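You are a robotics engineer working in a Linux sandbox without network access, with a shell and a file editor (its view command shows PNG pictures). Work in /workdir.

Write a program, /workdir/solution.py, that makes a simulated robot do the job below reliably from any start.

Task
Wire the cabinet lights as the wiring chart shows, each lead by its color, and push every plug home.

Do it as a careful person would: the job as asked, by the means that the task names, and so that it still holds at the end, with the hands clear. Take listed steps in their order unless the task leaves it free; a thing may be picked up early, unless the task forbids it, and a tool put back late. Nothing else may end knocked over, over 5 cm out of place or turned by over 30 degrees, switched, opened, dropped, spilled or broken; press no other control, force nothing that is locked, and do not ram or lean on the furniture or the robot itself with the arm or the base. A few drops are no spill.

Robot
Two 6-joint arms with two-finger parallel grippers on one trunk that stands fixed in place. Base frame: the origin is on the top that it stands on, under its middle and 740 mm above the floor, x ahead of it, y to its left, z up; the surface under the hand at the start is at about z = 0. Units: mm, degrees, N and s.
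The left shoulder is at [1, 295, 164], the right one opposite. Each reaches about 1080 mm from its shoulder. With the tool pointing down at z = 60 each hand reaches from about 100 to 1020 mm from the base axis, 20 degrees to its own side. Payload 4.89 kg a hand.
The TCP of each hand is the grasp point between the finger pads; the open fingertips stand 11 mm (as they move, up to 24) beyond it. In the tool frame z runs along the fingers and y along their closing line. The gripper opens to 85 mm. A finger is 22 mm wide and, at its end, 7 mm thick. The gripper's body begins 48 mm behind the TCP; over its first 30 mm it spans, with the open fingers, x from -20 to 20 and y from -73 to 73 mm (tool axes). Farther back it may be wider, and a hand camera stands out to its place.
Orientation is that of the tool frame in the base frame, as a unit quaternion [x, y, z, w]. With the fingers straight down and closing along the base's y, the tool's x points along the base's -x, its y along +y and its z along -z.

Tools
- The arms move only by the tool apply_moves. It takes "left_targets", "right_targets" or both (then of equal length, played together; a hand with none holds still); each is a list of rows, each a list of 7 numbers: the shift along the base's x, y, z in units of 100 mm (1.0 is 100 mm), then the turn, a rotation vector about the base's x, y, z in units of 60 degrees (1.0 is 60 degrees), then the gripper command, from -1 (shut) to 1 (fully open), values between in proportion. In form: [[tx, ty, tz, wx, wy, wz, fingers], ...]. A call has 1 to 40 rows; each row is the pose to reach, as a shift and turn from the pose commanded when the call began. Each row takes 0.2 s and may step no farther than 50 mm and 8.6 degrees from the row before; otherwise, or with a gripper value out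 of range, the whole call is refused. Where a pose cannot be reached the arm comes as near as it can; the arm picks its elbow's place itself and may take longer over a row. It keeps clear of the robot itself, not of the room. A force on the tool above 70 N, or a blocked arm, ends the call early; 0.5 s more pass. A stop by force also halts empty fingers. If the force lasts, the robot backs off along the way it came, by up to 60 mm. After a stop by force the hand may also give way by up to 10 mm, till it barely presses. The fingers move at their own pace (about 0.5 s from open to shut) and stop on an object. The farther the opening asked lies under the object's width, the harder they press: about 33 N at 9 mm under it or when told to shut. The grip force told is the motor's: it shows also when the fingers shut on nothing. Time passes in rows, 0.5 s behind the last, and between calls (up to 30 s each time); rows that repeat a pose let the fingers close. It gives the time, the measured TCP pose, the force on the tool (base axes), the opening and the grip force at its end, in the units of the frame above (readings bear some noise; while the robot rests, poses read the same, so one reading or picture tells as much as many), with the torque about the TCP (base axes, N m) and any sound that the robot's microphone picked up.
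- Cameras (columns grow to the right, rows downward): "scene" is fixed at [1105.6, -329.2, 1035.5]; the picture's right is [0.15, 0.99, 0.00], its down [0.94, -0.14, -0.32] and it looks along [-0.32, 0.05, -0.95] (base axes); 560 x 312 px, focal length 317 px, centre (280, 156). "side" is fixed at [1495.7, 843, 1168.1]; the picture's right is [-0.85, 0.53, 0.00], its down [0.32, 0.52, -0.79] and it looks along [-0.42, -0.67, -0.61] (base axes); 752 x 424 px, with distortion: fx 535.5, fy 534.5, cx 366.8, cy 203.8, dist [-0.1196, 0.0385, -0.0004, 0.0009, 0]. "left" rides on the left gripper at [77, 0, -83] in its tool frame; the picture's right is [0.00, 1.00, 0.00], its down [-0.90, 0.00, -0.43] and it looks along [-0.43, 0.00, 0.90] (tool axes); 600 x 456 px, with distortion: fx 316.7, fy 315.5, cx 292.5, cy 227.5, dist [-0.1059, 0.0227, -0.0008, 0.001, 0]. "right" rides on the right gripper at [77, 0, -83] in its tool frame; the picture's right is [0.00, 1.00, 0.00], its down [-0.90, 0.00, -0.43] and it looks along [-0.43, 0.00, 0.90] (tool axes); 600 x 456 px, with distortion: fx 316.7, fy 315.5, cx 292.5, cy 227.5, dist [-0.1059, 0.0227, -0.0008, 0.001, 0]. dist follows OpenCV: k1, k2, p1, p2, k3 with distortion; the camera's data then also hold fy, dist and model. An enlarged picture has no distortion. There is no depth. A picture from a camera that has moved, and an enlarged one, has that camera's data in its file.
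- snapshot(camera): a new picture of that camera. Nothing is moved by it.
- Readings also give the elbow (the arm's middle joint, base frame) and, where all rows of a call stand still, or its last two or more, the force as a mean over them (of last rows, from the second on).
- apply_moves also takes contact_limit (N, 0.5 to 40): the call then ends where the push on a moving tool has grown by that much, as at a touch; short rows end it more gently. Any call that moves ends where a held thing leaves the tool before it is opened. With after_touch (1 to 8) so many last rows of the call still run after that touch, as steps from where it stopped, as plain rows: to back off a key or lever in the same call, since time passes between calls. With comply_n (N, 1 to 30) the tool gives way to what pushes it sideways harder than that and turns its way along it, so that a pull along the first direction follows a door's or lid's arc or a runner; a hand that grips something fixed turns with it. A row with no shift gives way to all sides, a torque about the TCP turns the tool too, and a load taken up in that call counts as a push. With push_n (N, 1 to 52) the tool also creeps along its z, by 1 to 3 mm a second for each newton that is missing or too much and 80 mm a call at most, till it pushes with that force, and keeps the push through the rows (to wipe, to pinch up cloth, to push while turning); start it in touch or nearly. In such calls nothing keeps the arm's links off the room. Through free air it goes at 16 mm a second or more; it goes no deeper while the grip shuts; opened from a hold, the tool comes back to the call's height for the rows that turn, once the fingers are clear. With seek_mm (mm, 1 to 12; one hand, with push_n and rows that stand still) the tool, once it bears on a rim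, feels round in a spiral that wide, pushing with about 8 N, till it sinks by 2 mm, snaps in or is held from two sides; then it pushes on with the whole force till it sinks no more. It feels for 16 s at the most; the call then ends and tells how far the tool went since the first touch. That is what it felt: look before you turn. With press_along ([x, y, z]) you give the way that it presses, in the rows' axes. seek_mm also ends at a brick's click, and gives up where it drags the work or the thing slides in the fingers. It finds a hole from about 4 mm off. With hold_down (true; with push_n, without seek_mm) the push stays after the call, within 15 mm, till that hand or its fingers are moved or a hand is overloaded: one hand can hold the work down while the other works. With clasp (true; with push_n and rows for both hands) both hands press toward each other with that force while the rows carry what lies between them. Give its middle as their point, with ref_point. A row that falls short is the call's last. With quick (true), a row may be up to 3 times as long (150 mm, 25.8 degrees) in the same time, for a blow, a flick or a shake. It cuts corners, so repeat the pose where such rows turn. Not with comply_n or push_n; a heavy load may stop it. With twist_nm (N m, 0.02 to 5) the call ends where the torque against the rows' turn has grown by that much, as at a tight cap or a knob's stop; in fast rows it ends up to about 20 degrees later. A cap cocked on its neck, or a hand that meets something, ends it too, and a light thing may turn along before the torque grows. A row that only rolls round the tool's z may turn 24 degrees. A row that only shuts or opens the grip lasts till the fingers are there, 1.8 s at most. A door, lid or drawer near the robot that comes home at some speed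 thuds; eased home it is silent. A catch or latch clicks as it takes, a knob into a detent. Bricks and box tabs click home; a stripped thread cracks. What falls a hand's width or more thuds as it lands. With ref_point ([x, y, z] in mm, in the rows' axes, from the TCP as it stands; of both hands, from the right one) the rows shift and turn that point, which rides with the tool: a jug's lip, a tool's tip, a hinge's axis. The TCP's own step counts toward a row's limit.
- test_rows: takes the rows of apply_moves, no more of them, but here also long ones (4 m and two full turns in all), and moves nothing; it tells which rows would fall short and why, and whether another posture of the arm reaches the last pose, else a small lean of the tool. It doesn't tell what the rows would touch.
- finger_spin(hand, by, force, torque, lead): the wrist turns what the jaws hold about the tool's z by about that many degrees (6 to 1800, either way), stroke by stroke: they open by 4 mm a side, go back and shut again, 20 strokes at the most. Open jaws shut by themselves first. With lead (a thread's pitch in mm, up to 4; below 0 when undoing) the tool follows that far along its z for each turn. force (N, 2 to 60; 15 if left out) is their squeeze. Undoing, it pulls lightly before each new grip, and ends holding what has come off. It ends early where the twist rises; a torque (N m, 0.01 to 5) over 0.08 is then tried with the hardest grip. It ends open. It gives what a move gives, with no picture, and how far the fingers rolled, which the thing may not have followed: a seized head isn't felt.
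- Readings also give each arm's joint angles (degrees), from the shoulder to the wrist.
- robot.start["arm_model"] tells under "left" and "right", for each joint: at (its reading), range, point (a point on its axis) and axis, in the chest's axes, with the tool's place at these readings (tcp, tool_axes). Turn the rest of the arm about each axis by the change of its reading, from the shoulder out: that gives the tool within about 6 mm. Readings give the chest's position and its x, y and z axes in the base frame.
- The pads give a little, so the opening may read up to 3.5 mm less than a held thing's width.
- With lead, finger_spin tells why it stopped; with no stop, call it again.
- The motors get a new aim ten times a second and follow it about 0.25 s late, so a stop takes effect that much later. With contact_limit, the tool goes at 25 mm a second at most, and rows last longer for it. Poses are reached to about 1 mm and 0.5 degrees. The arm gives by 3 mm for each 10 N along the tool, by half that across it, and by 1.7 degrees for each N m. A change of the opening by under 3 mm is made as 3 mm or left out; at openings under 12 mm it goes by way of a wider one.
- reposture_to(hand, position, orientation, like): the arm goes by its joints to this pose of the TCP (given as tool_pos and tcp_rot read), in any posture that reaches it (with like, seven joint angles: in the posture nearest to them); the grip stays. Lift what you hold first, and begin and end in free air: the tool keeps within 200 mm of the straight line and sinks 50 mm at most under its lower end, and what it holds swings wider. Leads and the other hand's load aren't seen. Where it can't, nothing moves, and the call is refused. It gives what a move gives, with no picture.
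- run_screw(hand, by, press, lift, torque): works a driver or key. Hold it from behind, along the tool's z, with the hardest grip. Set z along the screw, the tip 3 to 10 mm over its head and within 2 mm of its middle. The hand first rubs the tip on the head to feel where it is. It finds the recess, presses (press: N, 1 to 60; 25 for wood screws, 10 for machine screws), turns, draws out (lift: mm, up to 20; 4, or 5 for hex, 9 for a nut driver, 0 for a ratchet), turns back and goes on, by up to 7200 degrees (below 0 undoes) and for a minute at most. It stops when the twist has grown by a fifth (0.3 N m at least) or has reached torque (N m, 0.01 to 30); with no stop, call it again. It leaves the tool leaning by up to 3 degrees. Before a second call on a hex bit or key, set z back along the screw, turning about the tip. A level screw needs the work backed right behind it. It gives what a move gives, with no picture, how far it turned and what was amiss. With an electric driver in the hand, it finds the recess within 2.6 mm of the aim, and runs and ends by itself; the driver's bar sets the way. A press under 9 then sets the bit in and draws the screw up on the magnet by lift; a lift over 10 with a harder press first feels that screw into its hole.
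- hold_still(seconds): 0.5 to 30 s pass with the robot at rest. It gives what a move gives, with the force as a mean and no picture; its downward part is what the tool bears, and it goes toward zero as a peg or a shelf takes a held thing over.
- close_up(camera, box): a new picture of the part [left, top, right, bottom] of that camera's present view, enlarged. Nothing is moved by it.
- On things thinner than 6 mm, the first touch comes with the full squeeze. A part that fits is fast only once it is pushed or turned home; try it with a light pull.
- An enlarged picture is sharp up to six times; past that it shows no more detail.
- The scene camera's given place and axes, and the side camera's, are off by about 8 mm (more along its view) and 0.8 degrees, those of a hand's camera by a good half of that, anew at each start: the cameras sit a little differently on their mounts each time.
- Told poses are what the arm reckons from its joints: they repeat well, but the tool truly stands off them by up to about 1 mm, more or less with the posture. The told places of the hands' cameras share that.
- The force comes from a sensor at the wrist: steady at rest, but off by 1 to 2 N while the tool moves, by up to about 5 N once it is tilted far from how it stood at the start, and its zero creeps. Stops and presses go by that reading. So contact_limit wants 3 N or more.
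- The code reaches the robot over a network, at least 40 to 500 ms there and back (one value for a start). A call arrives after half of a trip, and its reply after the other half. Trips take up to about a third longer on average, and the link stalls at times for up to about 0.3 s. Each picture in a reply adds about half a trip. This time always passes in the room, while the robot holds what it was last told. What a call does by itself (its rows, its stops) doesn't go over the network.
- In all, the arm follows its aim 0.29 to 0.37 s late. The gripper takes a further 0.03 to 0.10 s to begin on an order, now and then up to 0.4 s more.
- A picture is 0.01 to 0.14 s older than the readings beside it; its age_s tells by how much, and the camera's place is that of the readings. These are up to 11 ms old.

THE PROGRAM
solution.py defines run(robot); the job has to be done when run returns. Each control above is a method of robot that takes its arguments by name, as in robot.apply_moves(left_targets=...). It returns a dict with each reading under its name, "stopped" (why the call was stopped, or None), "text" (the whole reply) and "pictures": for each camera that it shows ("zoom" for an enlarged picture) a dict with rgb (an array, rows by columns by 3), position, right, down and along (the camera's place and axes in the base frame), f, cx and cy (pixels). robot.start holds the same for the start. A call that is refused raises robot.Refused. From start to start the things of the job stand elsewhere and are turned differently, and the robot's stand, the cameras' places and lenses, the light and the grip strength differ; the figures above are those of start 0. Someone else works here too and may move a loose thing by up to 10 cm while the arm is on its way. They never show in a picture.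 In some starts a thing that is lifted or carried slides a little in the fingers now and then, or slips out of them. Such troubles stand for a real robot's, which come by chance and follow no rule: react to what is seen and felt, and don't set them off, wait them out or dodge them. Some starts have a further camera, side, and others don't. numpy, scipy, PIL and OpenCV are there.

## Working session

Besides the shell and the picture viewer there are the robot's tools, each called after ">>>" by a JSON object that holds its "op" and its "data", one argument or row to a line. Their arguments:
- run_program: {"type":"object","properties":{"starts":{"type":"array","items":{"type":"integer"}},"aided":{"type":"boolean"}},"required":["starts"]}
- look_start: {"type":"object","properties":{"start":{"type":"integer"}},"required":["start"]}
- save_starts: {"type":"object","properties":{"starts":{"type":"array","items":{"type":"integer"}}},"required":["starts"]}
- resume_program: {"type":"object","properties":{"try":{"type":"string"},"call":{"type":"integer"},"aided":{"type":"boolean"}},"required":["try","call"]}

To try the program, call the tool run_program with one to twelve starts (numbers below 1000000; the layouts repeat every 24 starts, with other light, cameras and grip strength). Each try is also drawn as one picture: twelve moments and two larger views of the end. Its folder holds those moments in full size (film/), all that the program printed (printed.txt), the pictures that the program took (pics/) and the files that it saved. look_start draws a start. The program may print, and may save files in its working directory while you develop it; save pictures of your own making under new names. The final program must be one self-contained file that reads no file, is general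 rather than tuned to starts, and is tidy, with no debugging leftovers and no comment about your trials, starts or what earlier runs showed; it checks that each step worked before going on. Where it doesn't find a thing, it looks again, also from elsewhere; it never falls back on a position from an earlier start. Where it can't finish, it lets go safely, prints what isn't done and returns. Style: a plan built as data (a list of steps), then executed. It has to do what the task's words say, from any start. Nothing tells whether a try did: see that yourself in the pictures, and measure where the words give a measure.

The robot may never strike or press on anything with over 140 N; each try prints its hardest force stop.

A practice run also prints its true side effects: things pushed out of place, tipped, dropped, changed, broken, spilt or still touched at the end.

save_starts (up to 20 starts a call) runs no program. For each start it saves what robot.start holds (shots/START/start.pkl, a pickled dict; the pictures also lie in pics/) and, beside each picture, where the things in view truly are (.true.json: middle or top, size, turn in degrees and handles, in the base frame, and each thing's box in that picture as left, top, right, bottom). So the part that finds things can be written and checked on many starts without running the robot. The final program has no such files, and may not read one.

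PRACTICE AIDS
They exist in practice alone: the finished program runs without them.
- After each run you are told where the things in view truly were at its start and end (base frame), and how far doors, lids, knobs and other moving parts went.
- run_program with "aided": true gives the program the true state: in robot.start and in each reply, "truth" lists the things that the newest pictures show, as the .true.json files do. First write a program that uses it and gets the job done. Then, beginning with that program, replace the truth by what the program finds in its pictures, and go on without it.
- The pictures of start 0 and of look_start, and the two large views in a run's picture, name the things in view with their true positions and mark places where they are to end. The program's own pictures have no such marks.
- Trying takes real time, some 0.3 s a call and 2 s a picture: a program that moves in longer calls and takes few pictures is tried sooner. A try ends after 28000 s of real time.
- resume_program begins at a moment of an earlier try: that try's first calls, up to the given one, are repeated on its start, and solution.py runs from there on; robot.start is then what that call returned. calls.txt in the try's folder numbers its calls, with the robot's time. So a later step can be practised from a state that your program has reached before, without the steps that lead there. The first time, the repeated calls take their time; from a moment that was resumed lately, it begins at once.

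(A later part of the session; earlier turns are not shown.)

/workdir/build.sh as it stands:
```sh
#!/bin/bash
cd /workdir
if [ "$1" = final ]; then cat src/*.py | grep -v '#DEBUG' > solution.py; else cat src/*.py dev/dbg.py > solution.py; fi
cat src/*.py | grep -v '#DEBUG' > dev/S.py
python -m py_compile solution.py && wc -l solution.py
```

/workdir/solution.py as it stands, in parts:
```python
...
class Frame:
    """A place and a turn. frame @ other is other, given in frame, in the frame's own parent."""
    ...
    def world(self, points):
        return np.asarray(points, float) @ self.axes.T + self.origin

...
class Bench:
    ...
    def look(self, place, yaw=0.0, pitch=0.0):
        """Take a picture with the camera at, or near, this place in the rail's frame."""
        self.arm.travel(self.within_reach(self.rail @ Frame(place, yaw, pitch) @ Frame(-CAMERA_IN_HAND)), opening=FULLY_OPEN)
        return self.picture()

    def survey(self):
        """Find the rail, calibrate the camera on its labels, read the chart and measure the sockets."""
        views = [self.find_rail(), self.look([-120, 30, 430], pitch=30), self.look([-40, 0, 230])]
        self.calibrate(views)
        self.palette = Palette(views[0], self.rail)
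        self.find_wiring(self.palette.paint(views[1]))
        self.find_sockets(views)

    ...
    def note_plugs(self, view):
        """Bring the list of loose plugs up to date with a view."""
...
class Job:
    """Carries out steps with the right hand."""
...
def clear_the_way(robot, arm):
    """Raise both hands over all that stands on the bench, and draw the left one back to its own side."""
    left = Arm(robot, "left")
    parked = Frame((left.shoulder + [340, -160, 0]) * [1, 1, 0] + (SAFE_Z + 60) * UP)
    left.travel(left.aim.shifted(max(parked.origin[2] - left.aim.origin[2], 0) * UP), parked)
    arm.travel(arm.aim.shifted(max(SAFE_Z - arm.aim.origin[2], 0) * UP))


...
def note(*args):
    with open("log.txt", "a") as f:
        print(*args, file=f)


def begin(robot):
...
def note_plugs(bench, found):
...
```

>>> {"op": "run_program", "data": {
  "starts": [239,263,287],
  "aided": true
}}

```text
start 239: the program ran to its end; ended at 359 s after 164 calls; force stops 0; side effects: none; picture: runs/023_start239/film.png
truly, at the start (base frame, mm): red light lead middle [947.0, -653.0, 3.0]; red plug middle [833.0, -691.0, 7.0], turned 85.0 degrees; red plug middle [842.0, -595.0, 7.0], turned 85.0 degrees; yellow light lead middle [935.0, -359.0, 4.0]; yellow plug middle [852.0, -446.0, 7.0], turned 113.0 degrees; yellow plug middle [815.0, -358.0, 7.0], turned 113.0 degrees; blue light lead middle [969.0, -262.0, 4.0]; blue plug middle [857.0, -277.0, 7.0], turned 71.0 degrees; blue plug middle [869.0, -188.0, 7.0], turned 72.0 degrees; green light lead middle [964.0, -61.0, 3.0]; green plug middle [848.0, -30.0, 7.0], turned 51.0 degrees; green plug middle [908.0, 45.0, 7.0], turned 51.0 degrees; wiring chart middle [567.0, -496.0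, 133.0], turned 90.0 degrees; contents label middle [760.0, 195.0, 75.0], turned 90.0 degrees; label feeder middle [734.0, 195.0, 38.0], turned 90.0 degrees; shelf pin tub middle [855.0, 135.0, 17.0], turned 90.0 degrees
truly, at the end (base frame, mm): red light lead middle [913.0, -579.0, 18.0]; red plug middle [805.0, -630.0, 36.0], turned 90.0 degrees; red plug middle [804.0, -532.0, 36.0], turned 90.0 degrees; yellow light lead middle [892.0, -365.0, 17.0]; yellow plug middle [805.0, -494.0, 36.0], turned 91.0 degrees; yellow plug middle [804.0, -235.0, 36.0], turned 90.0 degrees; blue light lead middle [896.0, -395.0, 20.0]; blue plug middle [805.0, -330.0, 37.0], turned 90.0 degrees; blue plug middle [804.0, -456.0, 36.0], turned 90.0 degrees; green light lead middle [887.0, -281.0, 21.0]; green plug middle [804.0, -418.0, 36.0], turned 90.0 degrees; green plug middle [804.0, -140.0, 36.0], turned 90.0 degrees; shelf pin tub middle [855.0, 135.0, 17.0], turned 90.0 degrees; bumper box middle [930.0, 135.0, 10.0], turned 88.0 degrees; hinge box middle [1005.0, 135.0, 20.0], turned 88.0 degrees; wiring chart middle [567.0, -496.0, 133.0], turned 90.0 degrees
Plan: yellow lead into 1; red lead into IN; red lead into SUPPLY; blue lead into 2; yellow lead into RANGE; blue lead into SINK; green lead into 3; green lead into PANTRY
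yellow lead into RANGE: there is no way to grip the plug
green lead into PANTRY: the plug has to be gripped anew, in a better place
All plugs are home.
time 359.2 calls 164

start 263: the program ran to its end; ended at 438 s after 199 calls; force stops 0; side effects: none; picture: runs/023_start263/film.png
truly, at the start (base frame, mm): red light lead middle [947.0, -653.0, 3.0]; red plug middle [833.0, -691.0, 7.0], turned 85.0 degrees; red plug middle [842.0, -595.0, 7.0], turned 85.0 degrees; yellow light lead middle [935.0, -359.0, 4.0]; yellow plug middle [852.0, -446.0, 7.0], turned 113.0 degrees; yellow plug middle [815.0, -358.0, 7.0], turned 113.0 degrees; blue light lead middle [969.0, -262.0, 4.0]; blue plug middle [857.0, -277.0, 7.0], turned 71.0 degrees; blue plug middle [869.0, -188.0, 7.0], turned 72.0 degrees; green light lead middle [964.0, -61.0, 3.0]; green plug middle [848.0, -30.0, 7.0], turned 51.0 degrees; green plug middle [908.0, 45.0, 7.0], turned 51.0 degrees; wiring chart middle [567.0, -496.0, 133.0], turned 90.0 degrees; contents label middle [760.0, 195.0, 75.0], turned 90.0 degrees; label feeder middle [734.0, 195.0, 38.0], turned 90.0 degrees
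truly, at the end (base frame, mm): red light lead middle [913.0, -578.0, 18.0]; red plug middle [805.0, -630.0, 36.0], turned 90.0 degrees; red plug middle [804.0, -532.0, 36.0], turned 90.0 degrees; yellow light lead middle [892.0, -364.0, 17.0]; yellow plug middle [804.0, -494.0, 36.0], turned 90.0 degrees; yellow plug middle [804.0, -235.0, 36.0], turned 90.0 degrees; blue light lead middle [911.0, -394.0, 18.0]; blue plug middle [805.0, -456.0, 36.0], turned 90.0 degrees; blue plug middle [804.0, -330.0, 36.0], turned 90.0 degrees; green light lead middle [888.0, -280.0, 23.0]; green plug middle [804.0, -418.0, 36.0], turned 90.0 degrees; green plug middle [804.0, -140.0, 36.0], turned 90.0 degrees; shelf pin tub middle [855.0, 135.0, 17.0], turned 90.0 degrees; bumper box middle [930.0, 135.0, 10.0], turned 88.0 degrees; hinge box middle [1005.0, 135.0, 20.0], turned 88.0 degrees; wiring chart middle [567.0, -496.0, 133.0], turned 90.0 degrees
Plan: yellow lead into 1; red lead into IN; red lead into SUPPLY; blue lead into 2; yellow lead into RANGE; blue lead into SINK; green lead into 3; green lead into PANTRY
yellow lead into RANGE: there is no way to grip the plug
yellow lead into RANGE: there is no way to grip the plug
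green lead into PANTRY: the plug has to be gripped anew, in a better place
All plugs are home.
time 437.4 calls 199

start 287: the program ran to its end; ended at 616 s after 265 calls; force stops 0; side effects: none; picture: runs/023_start287/film.png
truly, at the start (base frame, mm): red light lead middle [947.0, -653.0, 3.0]; red plug middle [833.0, -691.0, 7.0], turned 85.0 degrees; red plug middle [842.0, -595.0, 7.0], turned 85.0 degrees; yellow light lead middle [935.0, -359.0, 4.0]; yellow plug middle [852.0, -446.0, 7.0], turned 113.0 degrees; yellow plug middle [815.0, -358.0, 7.0], turned 113.0 degrees; blue light lead middle [969.0, -262.0, 4.0]; blue plug middle [857.0, -277.0, 7.0], turned 71.0 degrees; blue plug middle [869.0, -188.0, 7.0], turned 72.0 degrees; green light lead middle [964.0, -61.0, 3.0]; green plug middle [848.0, -30.0, 7.0], turned 51.0 degrees; green plug middle [908.0, 45.0, 7.0], turned 51.0 degrees; wiring chart middle [567.0, -496.0, 133.0], turned 90.0 degrees; contents label middle [760.0, 195.0, 75.0], turned 90.0 degrees; label feeder middle [734.0, 195.0, 38.0], turned 90.0 degrees
truly, at the end (base frame, mm): red light lead middle [913.0, -579.0, 18.0]; red plug middle [804.0, -630.0, 36.0], turned 90.0 degrees; red plug middle [805.0, -532.0, 36.0], turned 90.0 degrees; yellow light lead middle [892.0, -364.0, 16.0]; yellow plug middle [805.0, -494.0, 36.0], turned 90.0 degrees; yellow plug middle [805.0, -235.0, 35.0], turned 90.0 degrees; blue light lead middle [911.0, -393.0, 17.0]; blue plug middle [805.0, -456.0, 36.0], turned 90.0 degrees; blue plug middle [804.0, -330.0, 36.0], turned 90.0 degrees; green light lead middle [888.0, -280.0, 22.0]; green plug middle [805.0, -418.0, 35.0], turned 91.0 degrees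; green plug middle [804.0, -140.0, 36.0], turned 90.0 degrees; shelf pin tub middle [855.0, 135.0, 17.0], turned 90.0 degrees; bumper box middle [930.0, 135.0, 10.0], turned 88.0 degrees; hinge box middle [1005.0, 135.0, 20.0], turned 88.0 degrees; wiring chart middle [567.0, -496.0, 133.0], turned 90.0 degrees
Plan: yellow lead into 1; red lead into IN; red lead into SUPPLY; blue lead into 2; yellow lead into RANGE; blue lead into SINK; green lead into 3; green lead into PANTRY
yellow lead into RANGE: the plug isn't found
green lead into PANTRY: the plug has to be gripped anew, in a better place
All plugs are home.
time 615.8 calls 265
```

```bash
cd /workdir && for s in 239 263 287; do echo == $s; grep -nE "=====|TROUBLE|^Grasp|STOP|plugs:" runs/023_start$s/log.txt | cut -c1-230 | awk '/=====/||/TROUBLE/||/Grasp/||/STOP/' ; done
```

```text
== 239
27:===== wire yellow lead into 1
31:Grasp(back=3, yaw=0.0, pitch=0, roll=0, opening=24, entry=0, tips=2.0) plug [60.52 28.29  7.  ] 23.069561547151835
44:===== wire red lead into IN
48:Grasp(back=3, yaw=0.0, pitch=0, roll=0, opening=24, entry=0, tips=2.0) plug [  50.29 -120.77    7.  ] -5.376998523214949
61:===== wire red lead into SUPPLY
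65:Grasp(back=3, yaw=0.0, pitch=0, roll=0, opening=24, entry=0, tips=2.0) plug [  41.07 -214.19    7.  ] 11.716713731268001
78:===== wire blue lead into 2
82:Grasp(back=3, yaw=0.0, pitch=0, roll=0, opening=24, entry=0, tips=2.0) plug [ 72.66 192.08   7.  ] -39.85724073605449
95:===== wire yellow lead into RANGE
105:TROUBLE there is no way to grip the plug
107:===== make_room yellow lead into RANGE
108:===== unplug blue lead into 2
124:===== wire yellow lead into RANGE
131:Grasp(back=3, yaw=0.0, pitch=0, roll=0, opening=24, entry=0, tips=2.0) plug [67.59 61.63  7.  ] 8.340937666240567
144:===== wire blue lead into 2
148:Grasp(back=3, yaw=0.0, pitch=0, roll=0, opening=24, entry=0, tips=2.0) plug [121.77 212.22   7.  ] -26.729940904799292
161:===== wire blue lead into SINK
165:Grasp(back=3, yaw=0.0, pitch=0, roll=0, opening=24, entry=0, tips=2.0) plug [ 73.16 108.48   7.  ] -58.896827345063414
178:===== wire green lead into 3
182:Grasp(back=3, yaw=0.0, pitch=0, roll=0, opening=24, entry=0, tips=2.0) plug [ 57.45 444.8    7.  ] -39.04445389307781
195:===== wire green lead into PANTRY
202:Grasp(back=3, yaw=0.0, pitch=0, roll=10, opening=24, entry=0, tips=2.0) plug [136.6  329.24   7.  ] -73.81114932718364
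206:TROUBLE the plug has to be gripped anew, in a better place
208:  #144 t 323.3 r pos [ 908.  -148.8   30.9] [-0.2  0.2 10.1] err [-0.2 -0.3  1.5] F [ 0.  -0.6 -0.6] open 14.4 j4 36.5 {'contact_limit': 4}  STOP stopped in row 1 (right hand): the force on the tool changed by as much as was a
211:===== wire green lead into PANTRY
218:Grasp(back=3, yaw=0.0, pitch=0, roll=0, opening=24, entry=0, tips=2.0) plug [ 33.98 279.56   7.  ] -16.93119568099689
== 263
27:===== wire yellow lead into 1
31:Grasp(back=3, yaw=0.0, pitch=0, roll=0, opening=24, entry=0, tips=2.0) plug [60.54 27.99  7.  ] 23.157418562155208
44:===== wire red lead into IN
48:Grasp(back=3, yaw=0.0, pitch=0, roll=0, opening=24, entry=0, tips=2.0) plug [  50.32 -120.99    7.  ] -5.24395901070103
61:===== wire red lead into SUPPLY
65:Grasp(back=3, yaw=0.0, pitch=0, roll=0, opening=24, entry=0, tips=2.0) plug [  40.43 -214.77    7.  ] 9.274761726193308
78:===== wire blue lead into 2
82:Grasp(back=3, yaw=0.0, pitch=0, roll=0, opening=24, entry=0, tips=2.0) plug [ 73.38 190.26   7.  ] -39.97316450820363
95:===== wire yellow lead into RANGE
114:TROUBLE there is no way to grip the plug
116:===== make_room yellow lead into RANGE
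117:===== unplug yellow lead into 1
133:===== wire yellow lead into RANGE
137:TROUBLE there is no way to grip the plug
139:===== make_room yellow lead into RANGE
140:===== unplug blue lead into 2
155:===== wire yellow lead into RANGE
162:Grasp(back=3, yaw=0.0, pitch=0, roll=0, opening=24, entry=0, tips=2.0) plug [91.3   8.83  7.  ] 19.648018857521656
175:===== wire blue lead into 2
182:Grasp(back=3, yaw=0.0, pitch=0, roll=0, opening=24, entry=0, tips=2.0) plug [ 83.85 113.83   7.  ] -23.352100741620042
195:===== wire yellow lead into 1
199:Grasp(back=3, yaw=0.0, pitch=0, roll=0, opening=24, entry=0, tips=2.0) plug [108.02 -75.23   7.  ] 71.86340443458688
212:===== wire blue lead into SINK
216:Grasp(back=3, yaw=0.0, pitch=0, roll=0, opening=24, entry=0, tips=4.5) plug [138.41 187.11   7.  ] -56.530117843639104
229:===== wire green lead into 3
233:Grasp(back=3, yaw=0.0, pitch=0, roll=0, opening=24, entry=0, tips=2.0) plug [ 58.48 444.45   7.  ] -38.86604422264046
246:===== wire green lead into PANTRY
253:Grasp(back=3, yaw=0.0, pitch=0, roll=10, opening=24, entry=0, tips=2.0) plug [135.91 330.05   7.  ] -73.53218395150294
257:TROUBLE the plug has to be gripped anew, in a better place
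259:  #179 t 401.9 r pos [ 908.3 -148.    30.2] [-0.1 -0.2  9.9] err [ 0.  -0.5  0.8] F [0.3 0.7 0.8] open 13.9 j4 37.2 {'contact_limit': 4}  STOP stopped in row 1 (right hand): the force on the tool changed by as much as was aske
262:===== wire green lead into PANTRY
269:Grasp(back=3, yaw=0.0, pitch=0, roll=0, opening=24, entry=0, tips=2.0) plug [ 75.17 305.88   7.  ] -40.198368298716275
== 287
30:===== wire yellow lead into 1
34:Grasp(back=3, yaw=0.0, pitch=0, roll=0, opening=24, entry=0, tips=2.0) plug [60.57 28.4   7.  ] 22.824895318316013
47:===== wire red lead into IN
51:Grasp(back=3, yaw=0.0, pitch=0, roll=0, opening=24, entry=0, tips=2.0) plug [  50.   -120.78    7.  ] -5.309980807189084
64:===== wire red lead into SUPPLY
68:Grasp(back=3, yaw=0.0, pitch=0, roll=0, opening=24, entry=0, tips=2.0) plug [  40.4  -214.36    7.  ] 10.12718947621264
81:===== wire blue lead into 2
85:Grasp(back=3, yaw=0.0, pitch=0, roll=0, opening=24, entry=0, tips=2.0) plug [ 72.75 192.1    7.  ] -39.6945923488117
98:===== wire yellow lead into RANGE
258:TROUBLE the plug isn't found
260:===== make_room yellow lead into RANGE
261:===== unplug yellow lead into 1
277:===== wire yellow lead into RANGE
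281:Grasp(back=6, yaw=0.0, pitch=0, roll=0, opening=19, entry=0, tips=2.0) plug [ 21.76 -18.29   7.  ] 21.05226969905038
294:===== wire yellow lead into 1
298:Grasp(back=3, yaw=0.0, pitch=-8, roll=0, opening=24, entry=0, tips=2.0) plug [ 69.19 -21.22   7.  ] 51.80385383655532
311:===== wire blue lead into SINK
315:Grasp(back=6, yaw=0.0, pitch=8, roll=0, opening=24, entry=0, tips=2.0) plug [ 94.25 250.04   7.  ] -52.138015009450854
329:===== wire green lead into 3
333:Grasp(back=3, yaw=0.0, pitch=0, roll=0, opening=24, entry=0, tips=2.0) plug [ 58.01 444.98   7.  ] -38.878867256198916
346:===== wire green lead into PANTRY
353:Grasp(back=3, yaw=0.0, pitch=0, roll=10, opening=24, entry=0, tips=2.0) plug [138.41 329.06   7.  ] -73.21418107656196
357:TROUBLE the plug has to be gripped anew, in a better place
359:  #245 t 581.7 r pos [ 907.6 -149.7   30. ] [-0.1 -0.2 10. ] err [-0.1 -0.1  0.6] F [0.6 0.6 0.8] open 14.3 j4 37.6 {'contact_limit': 4}  STOP stopped in row 1 (right hand): the force on the tool changed by as much as was aske
362:===== wire green lead into PANTRY
369:Grasp(back=3, yaw=0.0, pitch=0, roll=0, opening=24, entry=0, tips=2.0) plug [ 45.86 292.07   7.  ] -29.32935962894206
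```

View /workdir/runs/023_start287/film.png

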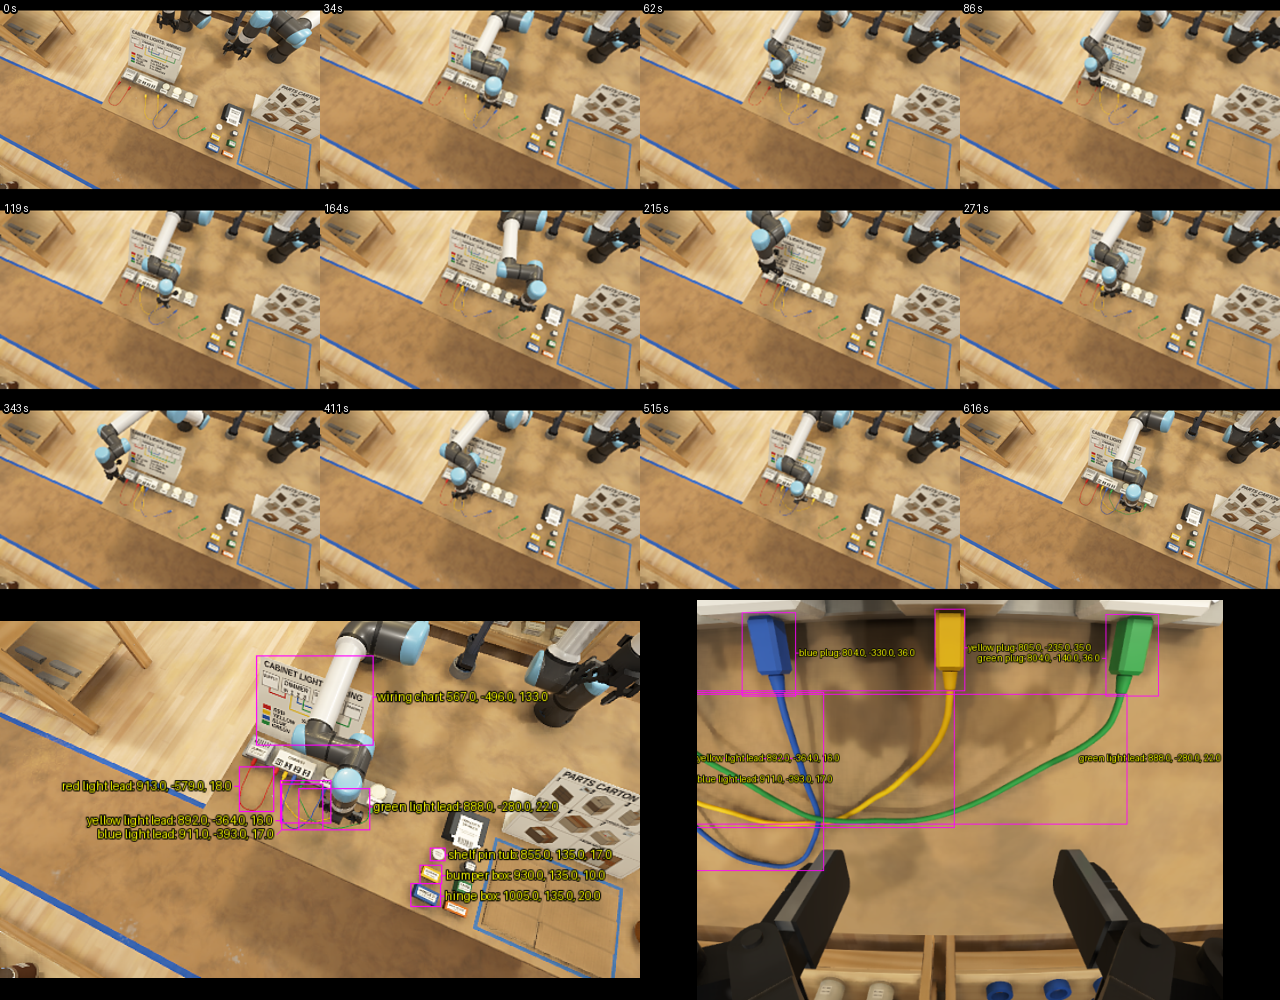

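```bash
cd /workdir && sed -n 81,282p runs/023_start287/log.txt | grep -E "plugs:|TROUBLE|=====|Grasp" | cut -c1-200 | grep -E "y\[|TROUBLE|=====" | head -40; ls runs/023_start287/pics | wc -l
```

```text
===== wire blue lead into 2
  plugs: y[ 20. 116.]/24 m0.90 e[ 0.7  0.3 -0. ]/-1 | b[ 73. 192.]/-40 m0.95 e[ 1.4  0.5 -0. ]/1 | b[ 79. 286.]/-26 m0.95 e[ 1.6 -0.8 -0. ]/0
===== wire yellow lead into RANGE
  plugs: y[127. 628.]/-93 m0.65 e[651.  -78.8   4. ]/120 | y[127. 594.]/99 m0.63 e[-588.3  201.2    4. ]/-72 | b[ 98. 246.]/-48 m0.91 e[-0.4  0.9 -0. ]/0 | g[ 58. 445.]/-39 m0.92 e[ 0.7 -0.5 -0. ]/0 |
  plugs: y[132. 588.]/-11 m0.62 e[   2.4 -616.6    4. ]/38 | b[ 98. 245.]/-48 m0.91 e[-0.4  1.2 -0. ]/-0 | g[ 58. 445.]/-39 m0.94 e[ 0.6 -0.6 -0. ]/0 | g[119. 521.]/-39 m0.94 e[ 0.9 -0.9 -0. ]/0
  plugs: y[127. 595.]/93 m0.69 e[-606.7  141.3    4. ]/-66 | y[128. 627.]/-92 m0.69 e[649. -85.   4.]/119 | b[ 99. 244.]/-47 m0.85 e[-1.8  1.3 -0. ]/-1 | g[ 59. 444.]/-39 m0.91 e[-0.7 -0.2 -0. ]/0 | g
  plugs: y[ 18. -15.]/-141 m0.92 e[1.8 3.1 4. ]/168
  plugs: y[127. 594.]/99 m0.63 e[-587.7  203.     4. ]/-72 | b[ 98. 246.]/-48 m0.91 e[-0.4  1.  -0. ]/0 | g[ 58. 445.]/-39 m0.92 e[ 0.7 -0.2 -0. ]/0 | g[118. 520.]/-40 m0.92 e[ 0.8 -0.5 -0. ]/1
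  plugs: y[127. 626.]/-88 m0.66 e[ 639.5 -133.2    4. ]/115 | y[132. 587.]/-10 m0.63 e[   0. -616.    4.]/37 | b[ 97. 246.]/-47 m0.90 e[-0.1  1.5 -0. ]/-1 | b[223. 664.]/-142 m0.62 e[356.5 250.5  -0. 
  plugs: y[127. 595.]/92 m0.69 e[-609.3  127.9    4. ]/-65 | y[128. 627.]/-93 m0.69 e[649.7 -78.3   4. ]/120 | b[ 98. 245.]/-47 m0.84 e[-1.   1.7 -0. ]/-1 | g[ 59. 444.]/-39 m0.91 e[-0.3  0.1 -0. ]/0 
  plugs: y[ 19. -15.]/-141 m0.92 e[2.  2.9 4. ]/168
  plugs: y[126. 626.]/-89 m0.62 e[ 642.4 -115.5    4. ]/116 | y[126. 594.]/100 m0.62 e[-586.   208.4    4. ]/-73 | b[ 97. 246.]/-48 m0.91 e[ 0.1  1.2 -0. ]/-0 | g[ 58. 446.]/-39 m0.92 e[ 1.3 -0.2 -0. 
  plugs: y[127. 626.]/-88 m0.66 e[ 641.2 -127.     4. ]/115 | y[132. 587.]/-11 m0.63 e[   1.2 -616.1    4. ]/38 | b[ 98. 245.]/-47 m0.91 e[-0.5  1.3 -0. ]/-1 | g[ 58. 445.]/-39 m0.94 e[ 0.5 -0.2 -0. ]
  plugs: y[127. 595.]/93 m0.68 e[-607.7  135.8    4. ]/-66 | y[128. 627.]/-93 m0.70 e[650.4 -75.    4. ]/120 | b[ 98. 245.]/-47 m0.84 e[-1.5  1.2 -0. ]/-1 | b[255. 583.]/-168 m0.62 e[220.8 298.1  -0. 
  plugs: y[ 19. -15.]/-142 m0.90 e[2.1 3.  4. ]/169
  plugs: y[128. 629.]/-94 m0.65 e[653.3 -64.7   4. ]/121 | y[127. 594.]/100 m0.62 e[-585.8  207.3    4. ]/-73 | b[ 98. 246.]/-48 m0.91 e[-0.3  1.2 -0. ]/-0 | g[ 58. 445.]/-39 m0.92 e[ 1.  -0.2 -0. ]/0
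  plugs: y[132. 588.]/-10 m0.63 e[  -2.1 -616.3    4. ]/37 | b[ 98. 245.]/-47 m0.91 e[-0.5  1.4 -0. ]/-1 | g[ 58. 445.]/-39 m0.94 e[ 0.5 -0.2 -0. ]/0 | g[119. 520.]/-40 m0.94 e[ 0.7 -0.5 -0. ]/1
  plugs: y[127. 595.]/92 m0.67 e[-610.2  124.2    4. ]/-65 | y[128. 627.]/-91 m0.69 e[647.4 -94.9   4. ]/118 | b[ 98. 244.]/-47 m0.84 e[-1.5  1.6 -0. ]/-1 | g[ 59. 444.]/-39 m0.91 e[-0.3  0.1 -0. ]/0 
  plugs: y[ 19. -15.]/-142 m0.91 e[2.5 2.7 4. ]/169
TROUBLE the plug isn't found
===== make_room yellow lead into RANGE
===== unplug yellow lead into 1
===== wire yellow lead into RANGE
  plugs: y[ 22. -18.]/21 m0.88 e[ 0.9 -0.4 -0. ]/-0 | y[ 86. -21.]/-10 m0.85 e[ 0.1  0.4 -0. ]/1
182
```

```bash
cd /workdir && grep -n -B2 "y\[127. 595.\]/93" runs/023_start287/log.txt | cut -c1-150 | head; ls runs/023_start287/pics | sed -n 1,200p | tr '\n' ' ' | cut -c1-1500; cat dev/replay.py
```

```text
120-  #83 t 175.9 r pos [736.5  30.3 257.6] [ 0.1  0.1 -0.2] err [0.2 0.  0.6] F [ 0.2  0.7 -0.2] open 85.1 j4 35.4   
121-  picture call 84 snapshot
122:  plugs: y[127. 595.]/93 m0.69 e[-606.7  141.3    4. ]/-66 | y[128. 627.]/-92 m0.69 e[649. -85.   4.]/119 | b[ 99. 244.]/-47 m0.85 e[-1.8  1.3 -0.
--
201-  #137 t 317.3 r pos [736.3  29.  257.2] [0.2 0.1 0.2] err [ 0.  -1.3  0.2] F [0.  0.2 0.2] open 85.1 j4 36.2   
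202-  picture call 138 snapshot
203:  plugs: y[127. 595.]/93 m0.68 e[-607.7  135.8    4. ]/-66 | y[128. 627.]/-93 m0.70 e[650.4 -75.    4. ]/120 | b[ 98. 245.]/-47 m0.84 e[-1.5  1.2 
000_left.json 000_left.png 000_right.json 000_right.png 000_scene.json 000_scene.png 000_side.json 000_side.png 005_right.json 005_right.png 007_right.json 007_right.png 009_right.json 009_right.png 012_right.json 012_right.png 014_right.json 014_right.png 016_right.json 016_right.png 019_right.json 019_right.png 021_right.json 021_right.png 024_right.json 024_right.png 027_right.json 027_right.png 034_zoom.json 034_zoom.png 042_right.json 042_right.png 049_zoom.json 049_zoom.png 057_right.json 057_right.png 064_zoom.json 064_zoom.png 072_right.json 072_right.png 079_zoom.json 079_zoom.png 087_right.json 087_right.png 089_right.json 089_right.png 092_right.json 092_right.png 094_right.json 094_right.png 096_right.json 096_right.png 099_right.json 099_right.png 101_right.json 101_right.png 104_right.json 104_right.png 106_right.json 106_right.png 109_right.json 109_right.png 111_right.json 111_right.png 113_right.json 113_right.png 116_right.json 116_right.png 118_right.json 118_right.png 120_right.json 120_right.png 123_right.json 123_right.png 125_right.json 125_right.png 127_right.json 127_right.png 130_right.json 130_right.png 132_right.json 132_right.png 134_right.json 134_right.png 137_right.json 137_right.png 139_right.json 139_right.png 142_right.json 142_right.png 144_right.json 144_right.png 146_right.json 146_right.png 149_right.json 149_right.png 151_right.json 151_right.png 153_right.json 153_right.png 156_right.json 156_right.png 158_right.json 158_right.png 160_
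import json,glob,re,cv2,numpy as np,sys
sys.path.insert(0,'/workdir/dev')
import S
np.set_printoptions(suppress=True,precision=2,linewidth=190)
def pictures(run):
    out=[]
    for f in sorted(glob.glob(f'/workdir/runs/{run}/pics/*.png')):
        if '/000_' in f: continue
        d=json.load(open(f[:-4]+'.json')); d['rgb']=cv2.imread(f)[:,:,::-1].copy(); d['zoom']='zoom' in f; d['file']=f; out.append(d)
    return out
def calib(run):
    line=[l for l in open(f'/workdir/runs/{run}/log.txt') if l.startswith('adjusted')][-1]
    g=re.findall(r'\[([^\]]*)\]',line); f=lambda s:np.array(s.split(),float)
    yaw=float(re.search(r'\] (-?[\d.]+) \[[^\]]*\] [\d.]+ \d+$',line.strip()).group(1))
    return f(g[0]),S.Frame(f(g[1]),yaw),f(g[2])
```

```bash
cd /workdir && python - <<'E'
import cv2,numpy as np
a=cv2.imread('runs/023_start287/pics/104_right.png');b=cv2.imread('runs/023_start287/pics/106_right.png');c=cv2.imread('runs/023_start287/pics/109_right.png');d=cv2.imread('runs/023_start287/pics/111_right.png')
cv2.imwrite('dev/t.png',np.vstack([np.hstack([a,b]),np.hstack([c,d])]))
E
sed -n 112,135p runs/023_start287/log.txt | cut -c1-170
```

```text
  picture call 78 snapshot
  plugs: b[ 97. 247.]/-49 m0.94 e[ 1.4  0.3 -0. ]/1
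  #79 t 164.4 r pos [834.6 -57.  196.6] [0.1 0.2 0. ] err [-0.3  0.5 -0.4] F [-0.3  0.8  0.4] open 85.1 j4 26.6   
  picture call 80 snapshot
  plugs: y[132. 588.]/-11 m0.62 e[   2.4 -616.6    4. ]/38 | b[ 98. 245.]/-48 m0.91 e[-0.4  1.2 -0. ]/-0 | g[ 58. 445.]/-39 m0.94 e[ 0.6 -0.6 -0. ]/0 | g[119. 521.]/-39 m
  #81 t 169.4 r pos [ 888.5 -660.8  197.1] [0.1 0.2 0.1] err [-0.2 -0.1  0.1] F [0.1 0.  0.1] open 85.1 j4 21.5   
  picture call 82 snapshot
  plugs: 
  #83 t 175.9 r pos [736.5  30.3 257.6] [ 0.1  0.1 -0.2] err [0.2 0.  0.6] F [ 0.2  0.7 -0.2] open 85.1 j4 35.4   
  picture call 84 snapshot
  plugs: y[127. 595.]/93 m0.69 e[-606.7  141.3    4. ]/-66 | y[128. 627.]/-92 m0.69 e[649. -85.   4.]/119 | b[ 99. 244.]/-47 m0.85 e[-1.8  1.3 -0. ]/-1 | g[ 59. 444.]/-39
  #85 t 181.6 r pos [ 807.7 -749.5  256.6] [ 0.1 -0.5  0.2] err [ 0.  -0.2 -0.4] F [0.2 0.6 0.2] open 85.1 j4 34.4   
  picture call 86 snapshot
  plugs: 
  #87 t 187.3 r pos [ 857.  -384.9  146.7] [0.1 0.2 0. ] err [-0.   0.4 -0.3] F [-0.3  0.4  0.2] open 85.1 j4 55.5   
  picture call 88 snapshot
  plugs: b[ 97. 247.]/-48 m0.95 e[ 1.   0.4 -0. ]/0
  #89 t 191.8 r pos [ 857.  -253.6  147.6] [0.1 0.2 0. ] err [ 0.2 -0.2  0.6] F [ 0.3  0.8 -0.2] open 85.1 j4 50.6   
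  picture call 90 snapshot
  plugs: b[ 97. 247.]/-48 m0.93 e[ 0.7  0.9 -0. ]/0 | g[ 58. 446.]/-39 m0.96 e[ 1.3 -0.6 -0. ]/0
  #91 t 196.0 r pos [ 857.1 -517.3  147.2] [ 0.1 -0.5 -0. ] err [-0.2 -0.   0.2] F [0.1 1.4 0.1] open 85.1 j4 54.8   
  picture call 92 snapshot
  plugs: 
  #93 t 201.6 r pos [ 856.4 -120.7  146.9] [0.  0.2 0. ] err [-0.2  0.7 -0.1] F [0.5 0.6 0.2] open 85.1 j4 37.2   
```

View /workdir/dev/t.png

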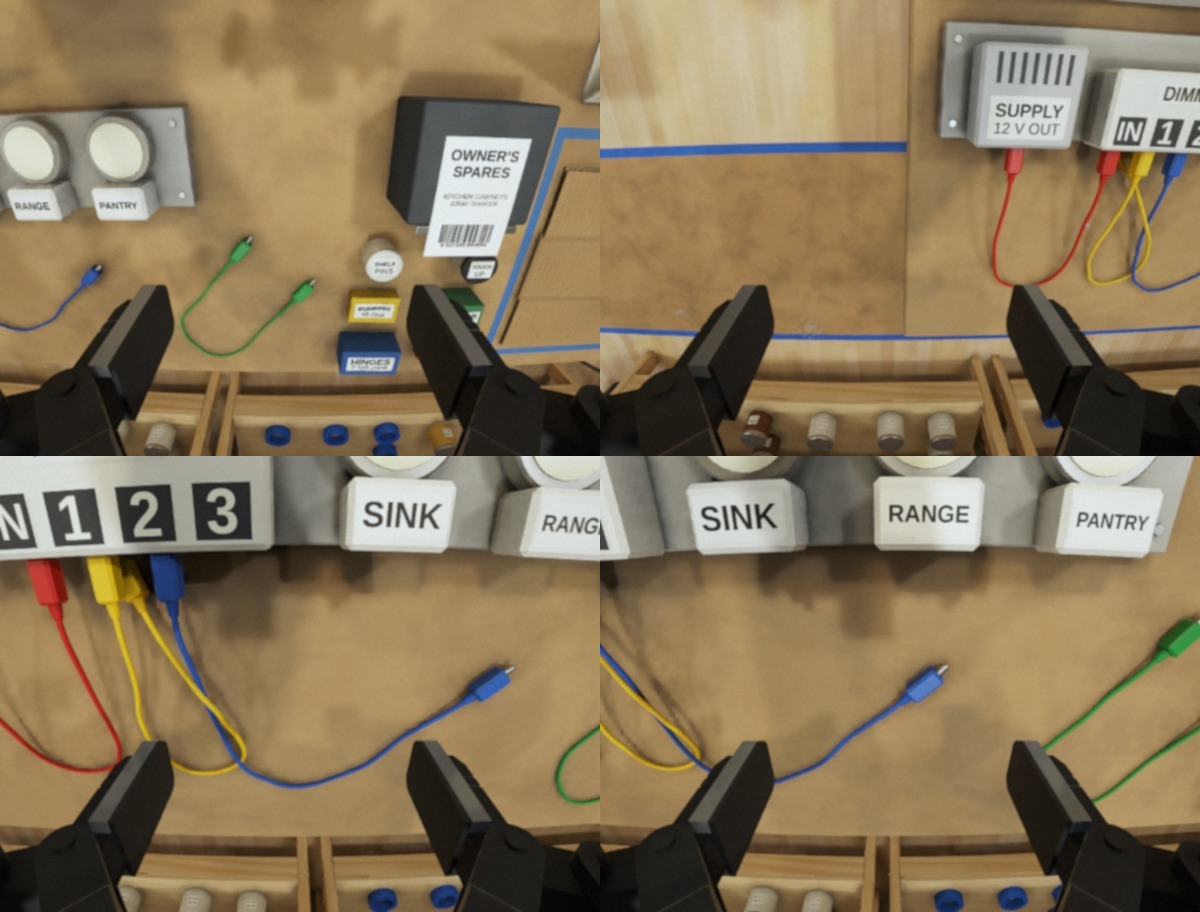

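```bash
cd /workdir && cat > dev/t16.py <<'E'
import glob,re,numpy as np
true=[];false=[];close=[]
for d in sorted(glob.glob('runs/0*')):
    n=int(d.split('/')[1][:3])
    if n<11: continue
    try: L=open(d+'/log.txt').read().splitlines()
    except: continue
    for i,l in enumerate(L):
        if l.startswith('  plugs:'):
            items=re.findall(r'([rybg])\[\s*(-?\d+)\.\s+(-?\d+)\.\]/(-?\d+) m([\d.]+)(?: e\[([^\]]*)\]/(-?\d+))?',l)
            for c,u,v,y,m,e,ey in items:
                u,v,m=float(u),float(v),float(m)
                if e:
                    err=np.hypot(*np.array(e.split(),float)[:2])
                    (true if err<8 else false).append((m,c,u,v,d[5:],err,ey))
                elif v>575 or u>200: false.append((m,c,u,v,d[5:],-1,''))
            if i+1<len(L) and L[i+1].startswith('Grasp'):
                pu,pv=map(float,re.search(r'plug \[\s*(\S+)\s+(\S+)',L[i+1]).groups())
                for c,u,v,y,m,e,ey in items:
                    if abs(float(u)-pu)<1 and abs(float(v)-pv)<1: close.append((float(m),c,pu,pv,d[5:]))
print(len(true),len(false),len(close))
print('true pct',np.percentile([t[0] for t in true],[0,0.5,1,2,5,50]))
print('lowest true',sorted(true)[:12])
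print('highest false',sorted(false,reverse=True)[:25])
print('lowest close',sorted(close)[:12])
E
python dev/t16.py
```

```text
1029 512 546
true pct [0.63   0.7028 0.74   0.7856 0.83   0.91  ]
lowest true [(0.63, 'y', 61.0, 29.0, '023_start287', np.float64(0.7615773105863908), '0'), (0.66, 'b', 57.0, 35.0, '015_start71', np.float64(3.0016662039607267), '2'), (0.66, 'y', 32.0, 2.0, '015_start71', np.float64(5.371219600798314), '-4'), (0.7, 'y', 27.0, 10.0, '015_start71', np.float64(7.723341245859851), '17'), (0.7, 'y', 61.0, 29.0, '023_start263', np.float64(1.3038404810405297), '1'), (0.7, 'y', 72.0, 20.0, '011_start22', np.float64(1.019803902718557), '-1'), (0.72, 'y', 51.0, 12.0, '015_start71', np.float64(3.3), '-8'), (0.72, 'y', 51.0, 16.0, '015_start71', np.float64(0.8246211251235321), '1'), (0.72, 'y', 62.0, 29.0, '011_start23', np.float64(1.4422205101855956), '0'), (0.73, 'b', 53.0, 281.0, '011_start22', np.float64(2.9546573405388314), '3'), (0.74, 'b', 53.0, 281.0, '011_start22', np.float64(2.5495097567963922), '3'), (0.74, 'b', 53.0, 281.0, '011_start22', np.float64(2.7730849247724096), '3')]
highest false [(0.95, 'b', 204.0, 249.0, '021_start220', -1, ''), (0.95, 'b', 52.0, 37.0, '015_start71', np.float64(14.703060905811414), '11'), (0.95, 'b', 26.0, 26.0, '015_start71', np.float64(16.22374802565671), '10'), (0.95, 'b', 26.0, 26.0, '015_start71', np.float64(16.1245154965971), '10'), (0.95, 'b', 24.0, 27.0, '015_start71', np.float64(16.40274367293472), '11'), (0.95, 'b', 24.0, 27.0, '015_start71', np.float64(16.200308639035246), '11'), (0.94, 'b', 55.0, 4.0, '015_start71', np.float64(19.201041638411183), '-14'), (0.93, 'b', 204.0, 249.0, '021_start220', -1, ''), (0.93, 'b', 204.0, 248.0, '021_start220', -1, ''), (0.93, 'b', 23.0, 24.0, '015_start71', np.float64(13.52368293032634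), '9'), (0.93, 'b', 23.0, 24.0, '015_start71', np.float64(13.230646242719967), '9'), (0.92, 'b', 204.0, 249.0, '021_start220', -1, ''), (0.92, 'b', 22.0, -3.0, '015_start71', np.float64(13.944532978913276), '-4'), (0.91, 'b', 204.0, 249.0, '021_start220', -1, ''), (0.91, 'b', 21.0, -4.0, '015_start71', np.float64(14.317821063276353), '-4'), (0.87, 'b', 205.0, 247.0, '021_start220', -1, ''), (0.87, 'b', 204.0, 249.0, '021_start220', -1, ''), (0.86, 'y', 20.0, -4.0, '015_start71', np.float64(8.860022573334676), '27'), (0.85, 'y', 132.0, 586.0, '021_start223', -1, ''), (0.84, 'y', 133.0, 588.0, '012_start31', np.float64(368.2281493856764), '4'), (0.84, 'y', 20.0, -5.0, '015_start71', np.float64(9.176055797563569), '27'), (0.84, 'b', 199.0, 586.0, '022_start239', -1, ''), (0.83, 'y', 20.0, -5.0, '015_start71', np.float64(9.493682109698007), '27'), (0.8, 'y', 149.0, 590.0, '021_start219', -1, ''), (0.8, 'y', 128.0, 634.0, '021_start221', -1, '')]
lowest close [(0.7, 'y', 72.4, 20.12, '011_start22'), (0.72, 'y', 51.26, 15.84, '015_start71'), (0.75, 'y', 71.62, 19.2, '011_start22'), (0.77, 'y', 71.88, 19.31, '011_start22'), (0.8, 'r', 22.24, -87.83, '011_start6'), (0.8, 'y', 72.48, 19.34, '011_start22'), (0.81, 'y', 77.73, 117.82, '020_start51'), (0.82, 'r', 46.56, -180.8, '011_start6'), (0.82, 'y', 69.09, 26.16, '020_start51'), (0.82, 'y', 108.02, -75.23, '023_start263'), (0.83, 'r', 26.58, -203.0, '022_start231'), (0.83, 'r', 40.26, -214.32, '011_start23')]
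```

```bash
cd /workdir && cp solution.py keep/v023.py && ./build.sh && cat >> solution.py <<'E'

def run(robot):
    begin(robot)
    job = Job(robot)
    clear_the_way(robot, job.arm)
    b = job.bench
    b.survey()
    for (u, v, yaw) in ((128, 590, 0), (128, 595, 95), (128, 630, -92), (200, 586, 0), (149, 590, 40), (130, 680, 0)):
        for eye in ([-35, 0, 210], [0, 75, 210]):
            place = Frame([u, v, 7], yaw).world(eye)
            note("LOOK", u, v, yaw, eye)
            b.note_plugs(b.look(place, yaw))
E
```

```text
1287 solution.py
```

>>> {"op": "run_program", "data": {
  "starts": [223,219],
  "aided": true
}}

```text
start 223: the program ran to its end; ended at 76 s after 39 calls; force stops 0; side effects: none; picture: runs/024_start223/film.png
truly, at the start (base frame, mm): red light lead middle [832.0, -705.0, 3.0]; red plug middle [712.0, -700.0, 7.0], turned 64.0 degrees; red plug middle [754.0, -614.0, 7.0], turned 64.0 degrees; yellow light lead middle [829.0, -507.0, 3.0]; yellow plug middle [711.0, -489.0, 7.0], turned 58.0 degrees; yellow plug middle [761.0, -408.0, 7.0], turned 58.0 degrees; blue light lead middle [852.0, -299.0, 3.0]; blue plug middle [741.0, -345.0, 7.0], turned 89.0 degrees; blue plug middle [743.0, -249.0, 7.0], turned 89.0 degrees; green light lead middle [886.0, -145.0, 3.0]; green plug middle [768.0, -126.0, 7.0], turned 57.0 degrees; green plug middle [820.0, -45.0, 7.0], turned 57.0 degrees; wiring chart middle [458.0, -435.0, 133.0], turned 84.0 degrees; contents label middle [660.0, 145.0, 75.0], turned 90.0 degrees; label feeder middle [634.0, 145.0, 38.0], turned 90.0 degrees; shelf pin tub middle [755.0, 85.0, 17.0], turned 90.0 degrees
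truly, at the end (base frame, mm): red light lead middle [832.0, -705.0, 3.0]; red plug middle [712.0, -700.0, 7.0], turned 64.0 degrees; red plug middle [754.0, -614.0, 7.0], turned 64.0 degrees; yellow light lead middle [829.0, -507.0, 3.0]; yellow plug middle [711.0, -489.0, 7.0], turned 58.0 degrees; yellow plug middle [761.0, -408.0, 7.0], turned 58.0 degrees; blue light lead middle [852.0, -299.0, 3.0]; blue plug middle [741.0, -345.0, 7.0], turned 89.0 degrees; blue plug middle [743.0, -249.0, 7.0], turned 89.0 degrees; green light lead middle [886.0, -145.0, 3.0]; green plug middle [768.0, -126.0, 7.0], turned 57.0 degrees; green plug middle [820.0, -45.0, 7.0], turned 57.0 degrees; contents label middle [660.0, 145.0, 75.0], turned 90.0 degrees; shelf pin tub middle [755.0, 85.0, 17.0], turned 90.0 degrees; touch-up paint jar middle [755.0, 195.0, 21.0], turned 90.0 degrees; bumper box middle [830.0, 85.0, 10.0], turned 88.0 degrees

start 219: the program ran to its end; ended at 85 s after 39 calls; force stops 0; side effects: none; picture: runs/024_start219/film.png
truly, at the start (base frame, mm): red light lead middle [810.0, -732.0, 3.0]; red plug middle [691.0, -717.0, 7.0], turned 59.0 degrees; red plug middle [740.0, -635.0, 7.0], turned 59.0 degrees; yellow light lead middle [825.0, -463.0, 3.0]; yellow plug middle [712.0, -503.0, 7.0], turned 86.0 degrees; yellow plug middle [719.0, -407.0, 7.0], turned 86.0 degrees; blue light lead middle [890.0, -224.0, 3.0]; blue plug middle [809.0, -312.0, 7.0], turned 114.0 degrees; blue plug middle [770.0, -225.0, 7.0], turned 114.0 degrees; green light lead middle [857.0, -83.0, 3.0]; green plug middle [740.0, -110.0, 7.0], turned 79.0 degrees; green plug middle [758.0, -15.0, 7.0], turned 79.0 degrees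; contents label middle [610.0, 145.0, 75.0], turned 90.0 degrees; label feeder middle [584.0, 145.0, 38.0], turned 90.0 degrees; shelf pin tub middle [705.0, 85.0, 17.0], turned 90.0 degrees; wiring chart middle [403.0, -491.0, 133.0], turned 89.0 degrees
truly, at the end (base frame, mm): red light lead middle [810.0, -732.0, 3.0]; red plug middle [691.0, -717.0, 7.0], turned 59.0 degrees; red plug middle [740.0, -635.0, 7.0], turned 59.0 degrees; yellow light lead middle [825.0, -463.0, 3.0]; yellow plug middle [712.0, -503.0, 7.0], turned 86.0 degrees; yellow plug middle [719.0, -407.0, 7.0], turned 86.0 degrees; blue light lead middle [890.0, -224.0, 3.0]; blue plug middle [809.0, -312.0, 7.0], turned 114.0 degrees; blue plug middle [770.0, -225.0, 7.0], turned 114.0 degrees; green light lead middle [857.0, -83.0, 3.0]; green plug middle [740.0, -110.0, 7.0], turned 79.0 degrees; green plug middle [758.0, -15.0, 7.0], turned 79.0 degrees; touch-up paint jar middle [705.0, 195.0, 21.0], turned 90.0 degrees; spare knob box middle [780.0, 195.0, 20.0], turned 91.0 degrees; shelf pin tub middle [705.0, 85.0, 17.0], turned 90.0 degrees; contents label middle [610.0, 145.0, 75.0], turned 90.0 degrees
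```

```bash
cd /workdir && ./build.sh && for s in 223 219; do grep -E "LOOK|plugs:" runs/024_start$s/log.txt | sed -E 's/ e\[[^]]*\]\/-?[0-9]+//g' | paste - - | cut -c1-260; echo; done; python - <<'E'
import cv2,glob,numpy as np
fs=sorted(glob.glob('/workdir/runs/024_start223/pics/*_right.png'))[-12:]
ims=[cv2.resize(cv2.imread(f),None,fx=.6,fy=.6,interpolation=cv2.INTER_AREA) for f in fs[:6]]
cv2.imwrite('/workdir/dev/t.png',np.vstack([np.hstack(ims[:3]),np.hstack(ims[3:])]))
E
```

```text
1287 solution.py
LOOK 128 590 0 [-35, 0, 210]	  plugs: y[125. 594.]/93 m0.70 | y[127. 628.]/-95 m0.67 | g[ 77. 399.]/-33 m0.94 | g[130. 479.]/-33 m0.94
LOOK 128 590 0 [0, 75, 210]	  plugs: y[125. 594.]/90 m0.71 | y[127. 627.]/-95 m0.70 | g[ 77. 398.]/-33 m0.93 | g[130. 478.]/-33 m0.90
LOOK 128 595 95 [-35, 0, 210]	  plugs: y[127. 631.]/-98 m0.65 | y[126. 593.]/95 m0.67 | b[243. 581.]/-170 m0.64
LOOK 128 595 95 [0, 75, 210]	  plugs: y[125. 594.]/92 m0.70 | y[126. 627.]/-95 m0.67
LOOK 128 630 -92 [-35, 0, 210]	  plugs: y[125. 591.]/93 m0.66 | y[126. 628.]/-97 m0.66 | g[ 77. 398.]/-32 m0.94 | g[130. 478.]/-33 m0.91
LOOK 128 630 -92 [0, 75, 210]	  plugs: y[153. 591.]/82 m0.66 | b[ 52. 274.]/2 m0.91 | g[ 77. 398.]/-32 m0.94 | g[129. 479.]/-32 m0.94
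LOOK 200 586 0 [-35, 0, 210]	  plugs: y[125. 594.]/95 m0.66 | y[127. 631.]/-97 m0.67 | g[ 77. 398.]/-32 m0.94 | g[130. 479.]/-33 m0.93
LOOK 200 586 0 [0, 75, 210]	  plugs: y[125. 594.]/92 m0.69 | y[127. 628.]/-94 m0.68 | g[ 77. 399.]/-33 m0.94 | g[130. 479.]/-33 m0.93
LOOK 149 590 40 [-35, 0, 210]	  plugs: y[125. 593.]/95 m0.68 | y[127. 629.]/-95 m0.65 | g[130. 479.]/-33 m0.93
LOOK 149 590 40 [0, 75, 210]	  plugs: y[125. 594.]/91 m0.72 | y[127. 627.]/-93 m0.69 | b[218. 579.]/-175 m0.63 | g[129. 479.]/-33 m0.92
LOOK 130 680 0 [-35, 0, 210]	  plugs: y[126. 594.]/89 m0.73 | y[127. 627.]/-92 m0.70 | g[130. 478.]/-32 m0.87
LOOK 130 680 0 [0, 75, 210]	  plugs: y[126. 594.]/88 m0.72 | y[127. 626.]/-93 m0.71 | g[130. 478.]/-33 m0.87

LOOK 128 590 0 [-35, 0, 210]	  plugs: y[126. 593.]/93 m0.68 | y[127. 630.]/-98 m0.68 | g[100. 415.]/-11 m0.96 | g[118. 509.]/-10 m0.94
LOOK 128 590 0 [0, 75, 210]	  plugs: y[126. 593.]/92 m0.70 | y[127. 628.]/-97 m0.70 | g[100. 415.]/-11 m0.95 | g[118. 509.]/-11 m0.94
LOOK 128 595 95 [-35, 0, 210]	  plugs: y[124. 593.]/95 m0.67 | y[125. 631.]/-97 m0.65 | y[154. 592.]/80 m0.66 | y[156. 629.]/-87 m0.63 | b[245. 584.]/77 m0.62
LOOK 128 595 95 [0, 75, 210]	  plugs: y[126. 593.]/92 m0.70 | y[127. 627.]/-96 m0.68
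LOOK 128 630 -92 [-35, 0, 210]	  plugs: y[125. 590.]/93 m0.66 | y[127. 628.]/-97 m0.67 | y[156. 627.]/-84 m0.63 | b[130. 299.]/26 m0.89 | g[100. 415.]/-10 m0.95 | g[118. 509.]/-11 m0.95
LOOK 128 630 -92 [0, 75, 210]	  plugs: y[153. 590.]/83 m0.66 | y[154. 628.]/-88 m0.66 | b[130. 299.]/26 m0.90 | b[200. 580.]/92 m0.71 | b[202. 640.]/-97 m0.73 | b[239. 577.]/80 m0.64 | b[241. 640.]/-85 m0.65 | g[100. 415.]/-10 m0.94 | g[118. 510.]/-10 m0.96
LOOK 200 586 0 [-35, 0, 210]	  plugs: y[127. 631.]/-98 m0.67 | y[126. 593.]/94 m0.67 | y[155. 592.]/79 m0.62 | g[100. 415.]/-11 m0.95 | g[118. 509.]/-10 m0.95
LOOK 200 586 0 [0, 75, 210]	  plugs: y[126. 593.]/93 m0.69 | y[127. 630.]/-98 m0.68 | g[100. 415.]/-11 m0.96 | g[118. 509.]/-10 m0.94
LOOK 149 590 40 [-35, 0, 210]	  plugs: y[127. 631.]/-98 m0.66 | y[126. 592.]/94 m0.67 | b[241. 579.]/-171 m0.65 | g[118. 509.]/-10 m0.95
LOOK 149 590 40 [0, 75, 210]	  plugs: y[126. 593.]/91 m0.71 | y[127. 628.]/-96 m0.69 | g[118. 509.]/-11 m0.95
LOOK 130 680 0 [-35, 0, 210]	  plugs: y[126. 593.]/90 m0.71 | y[127. 627.]/-96 m0.70 | g[118. 509.]/-10 m0.94
LOOK 130 680 0 [0, 75, 210]	  plugs: y[126. 594.]/88 m0.71 | y[127. 627.]/-95 m0.70 | g[118. 509.]/-10 m0.94
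```

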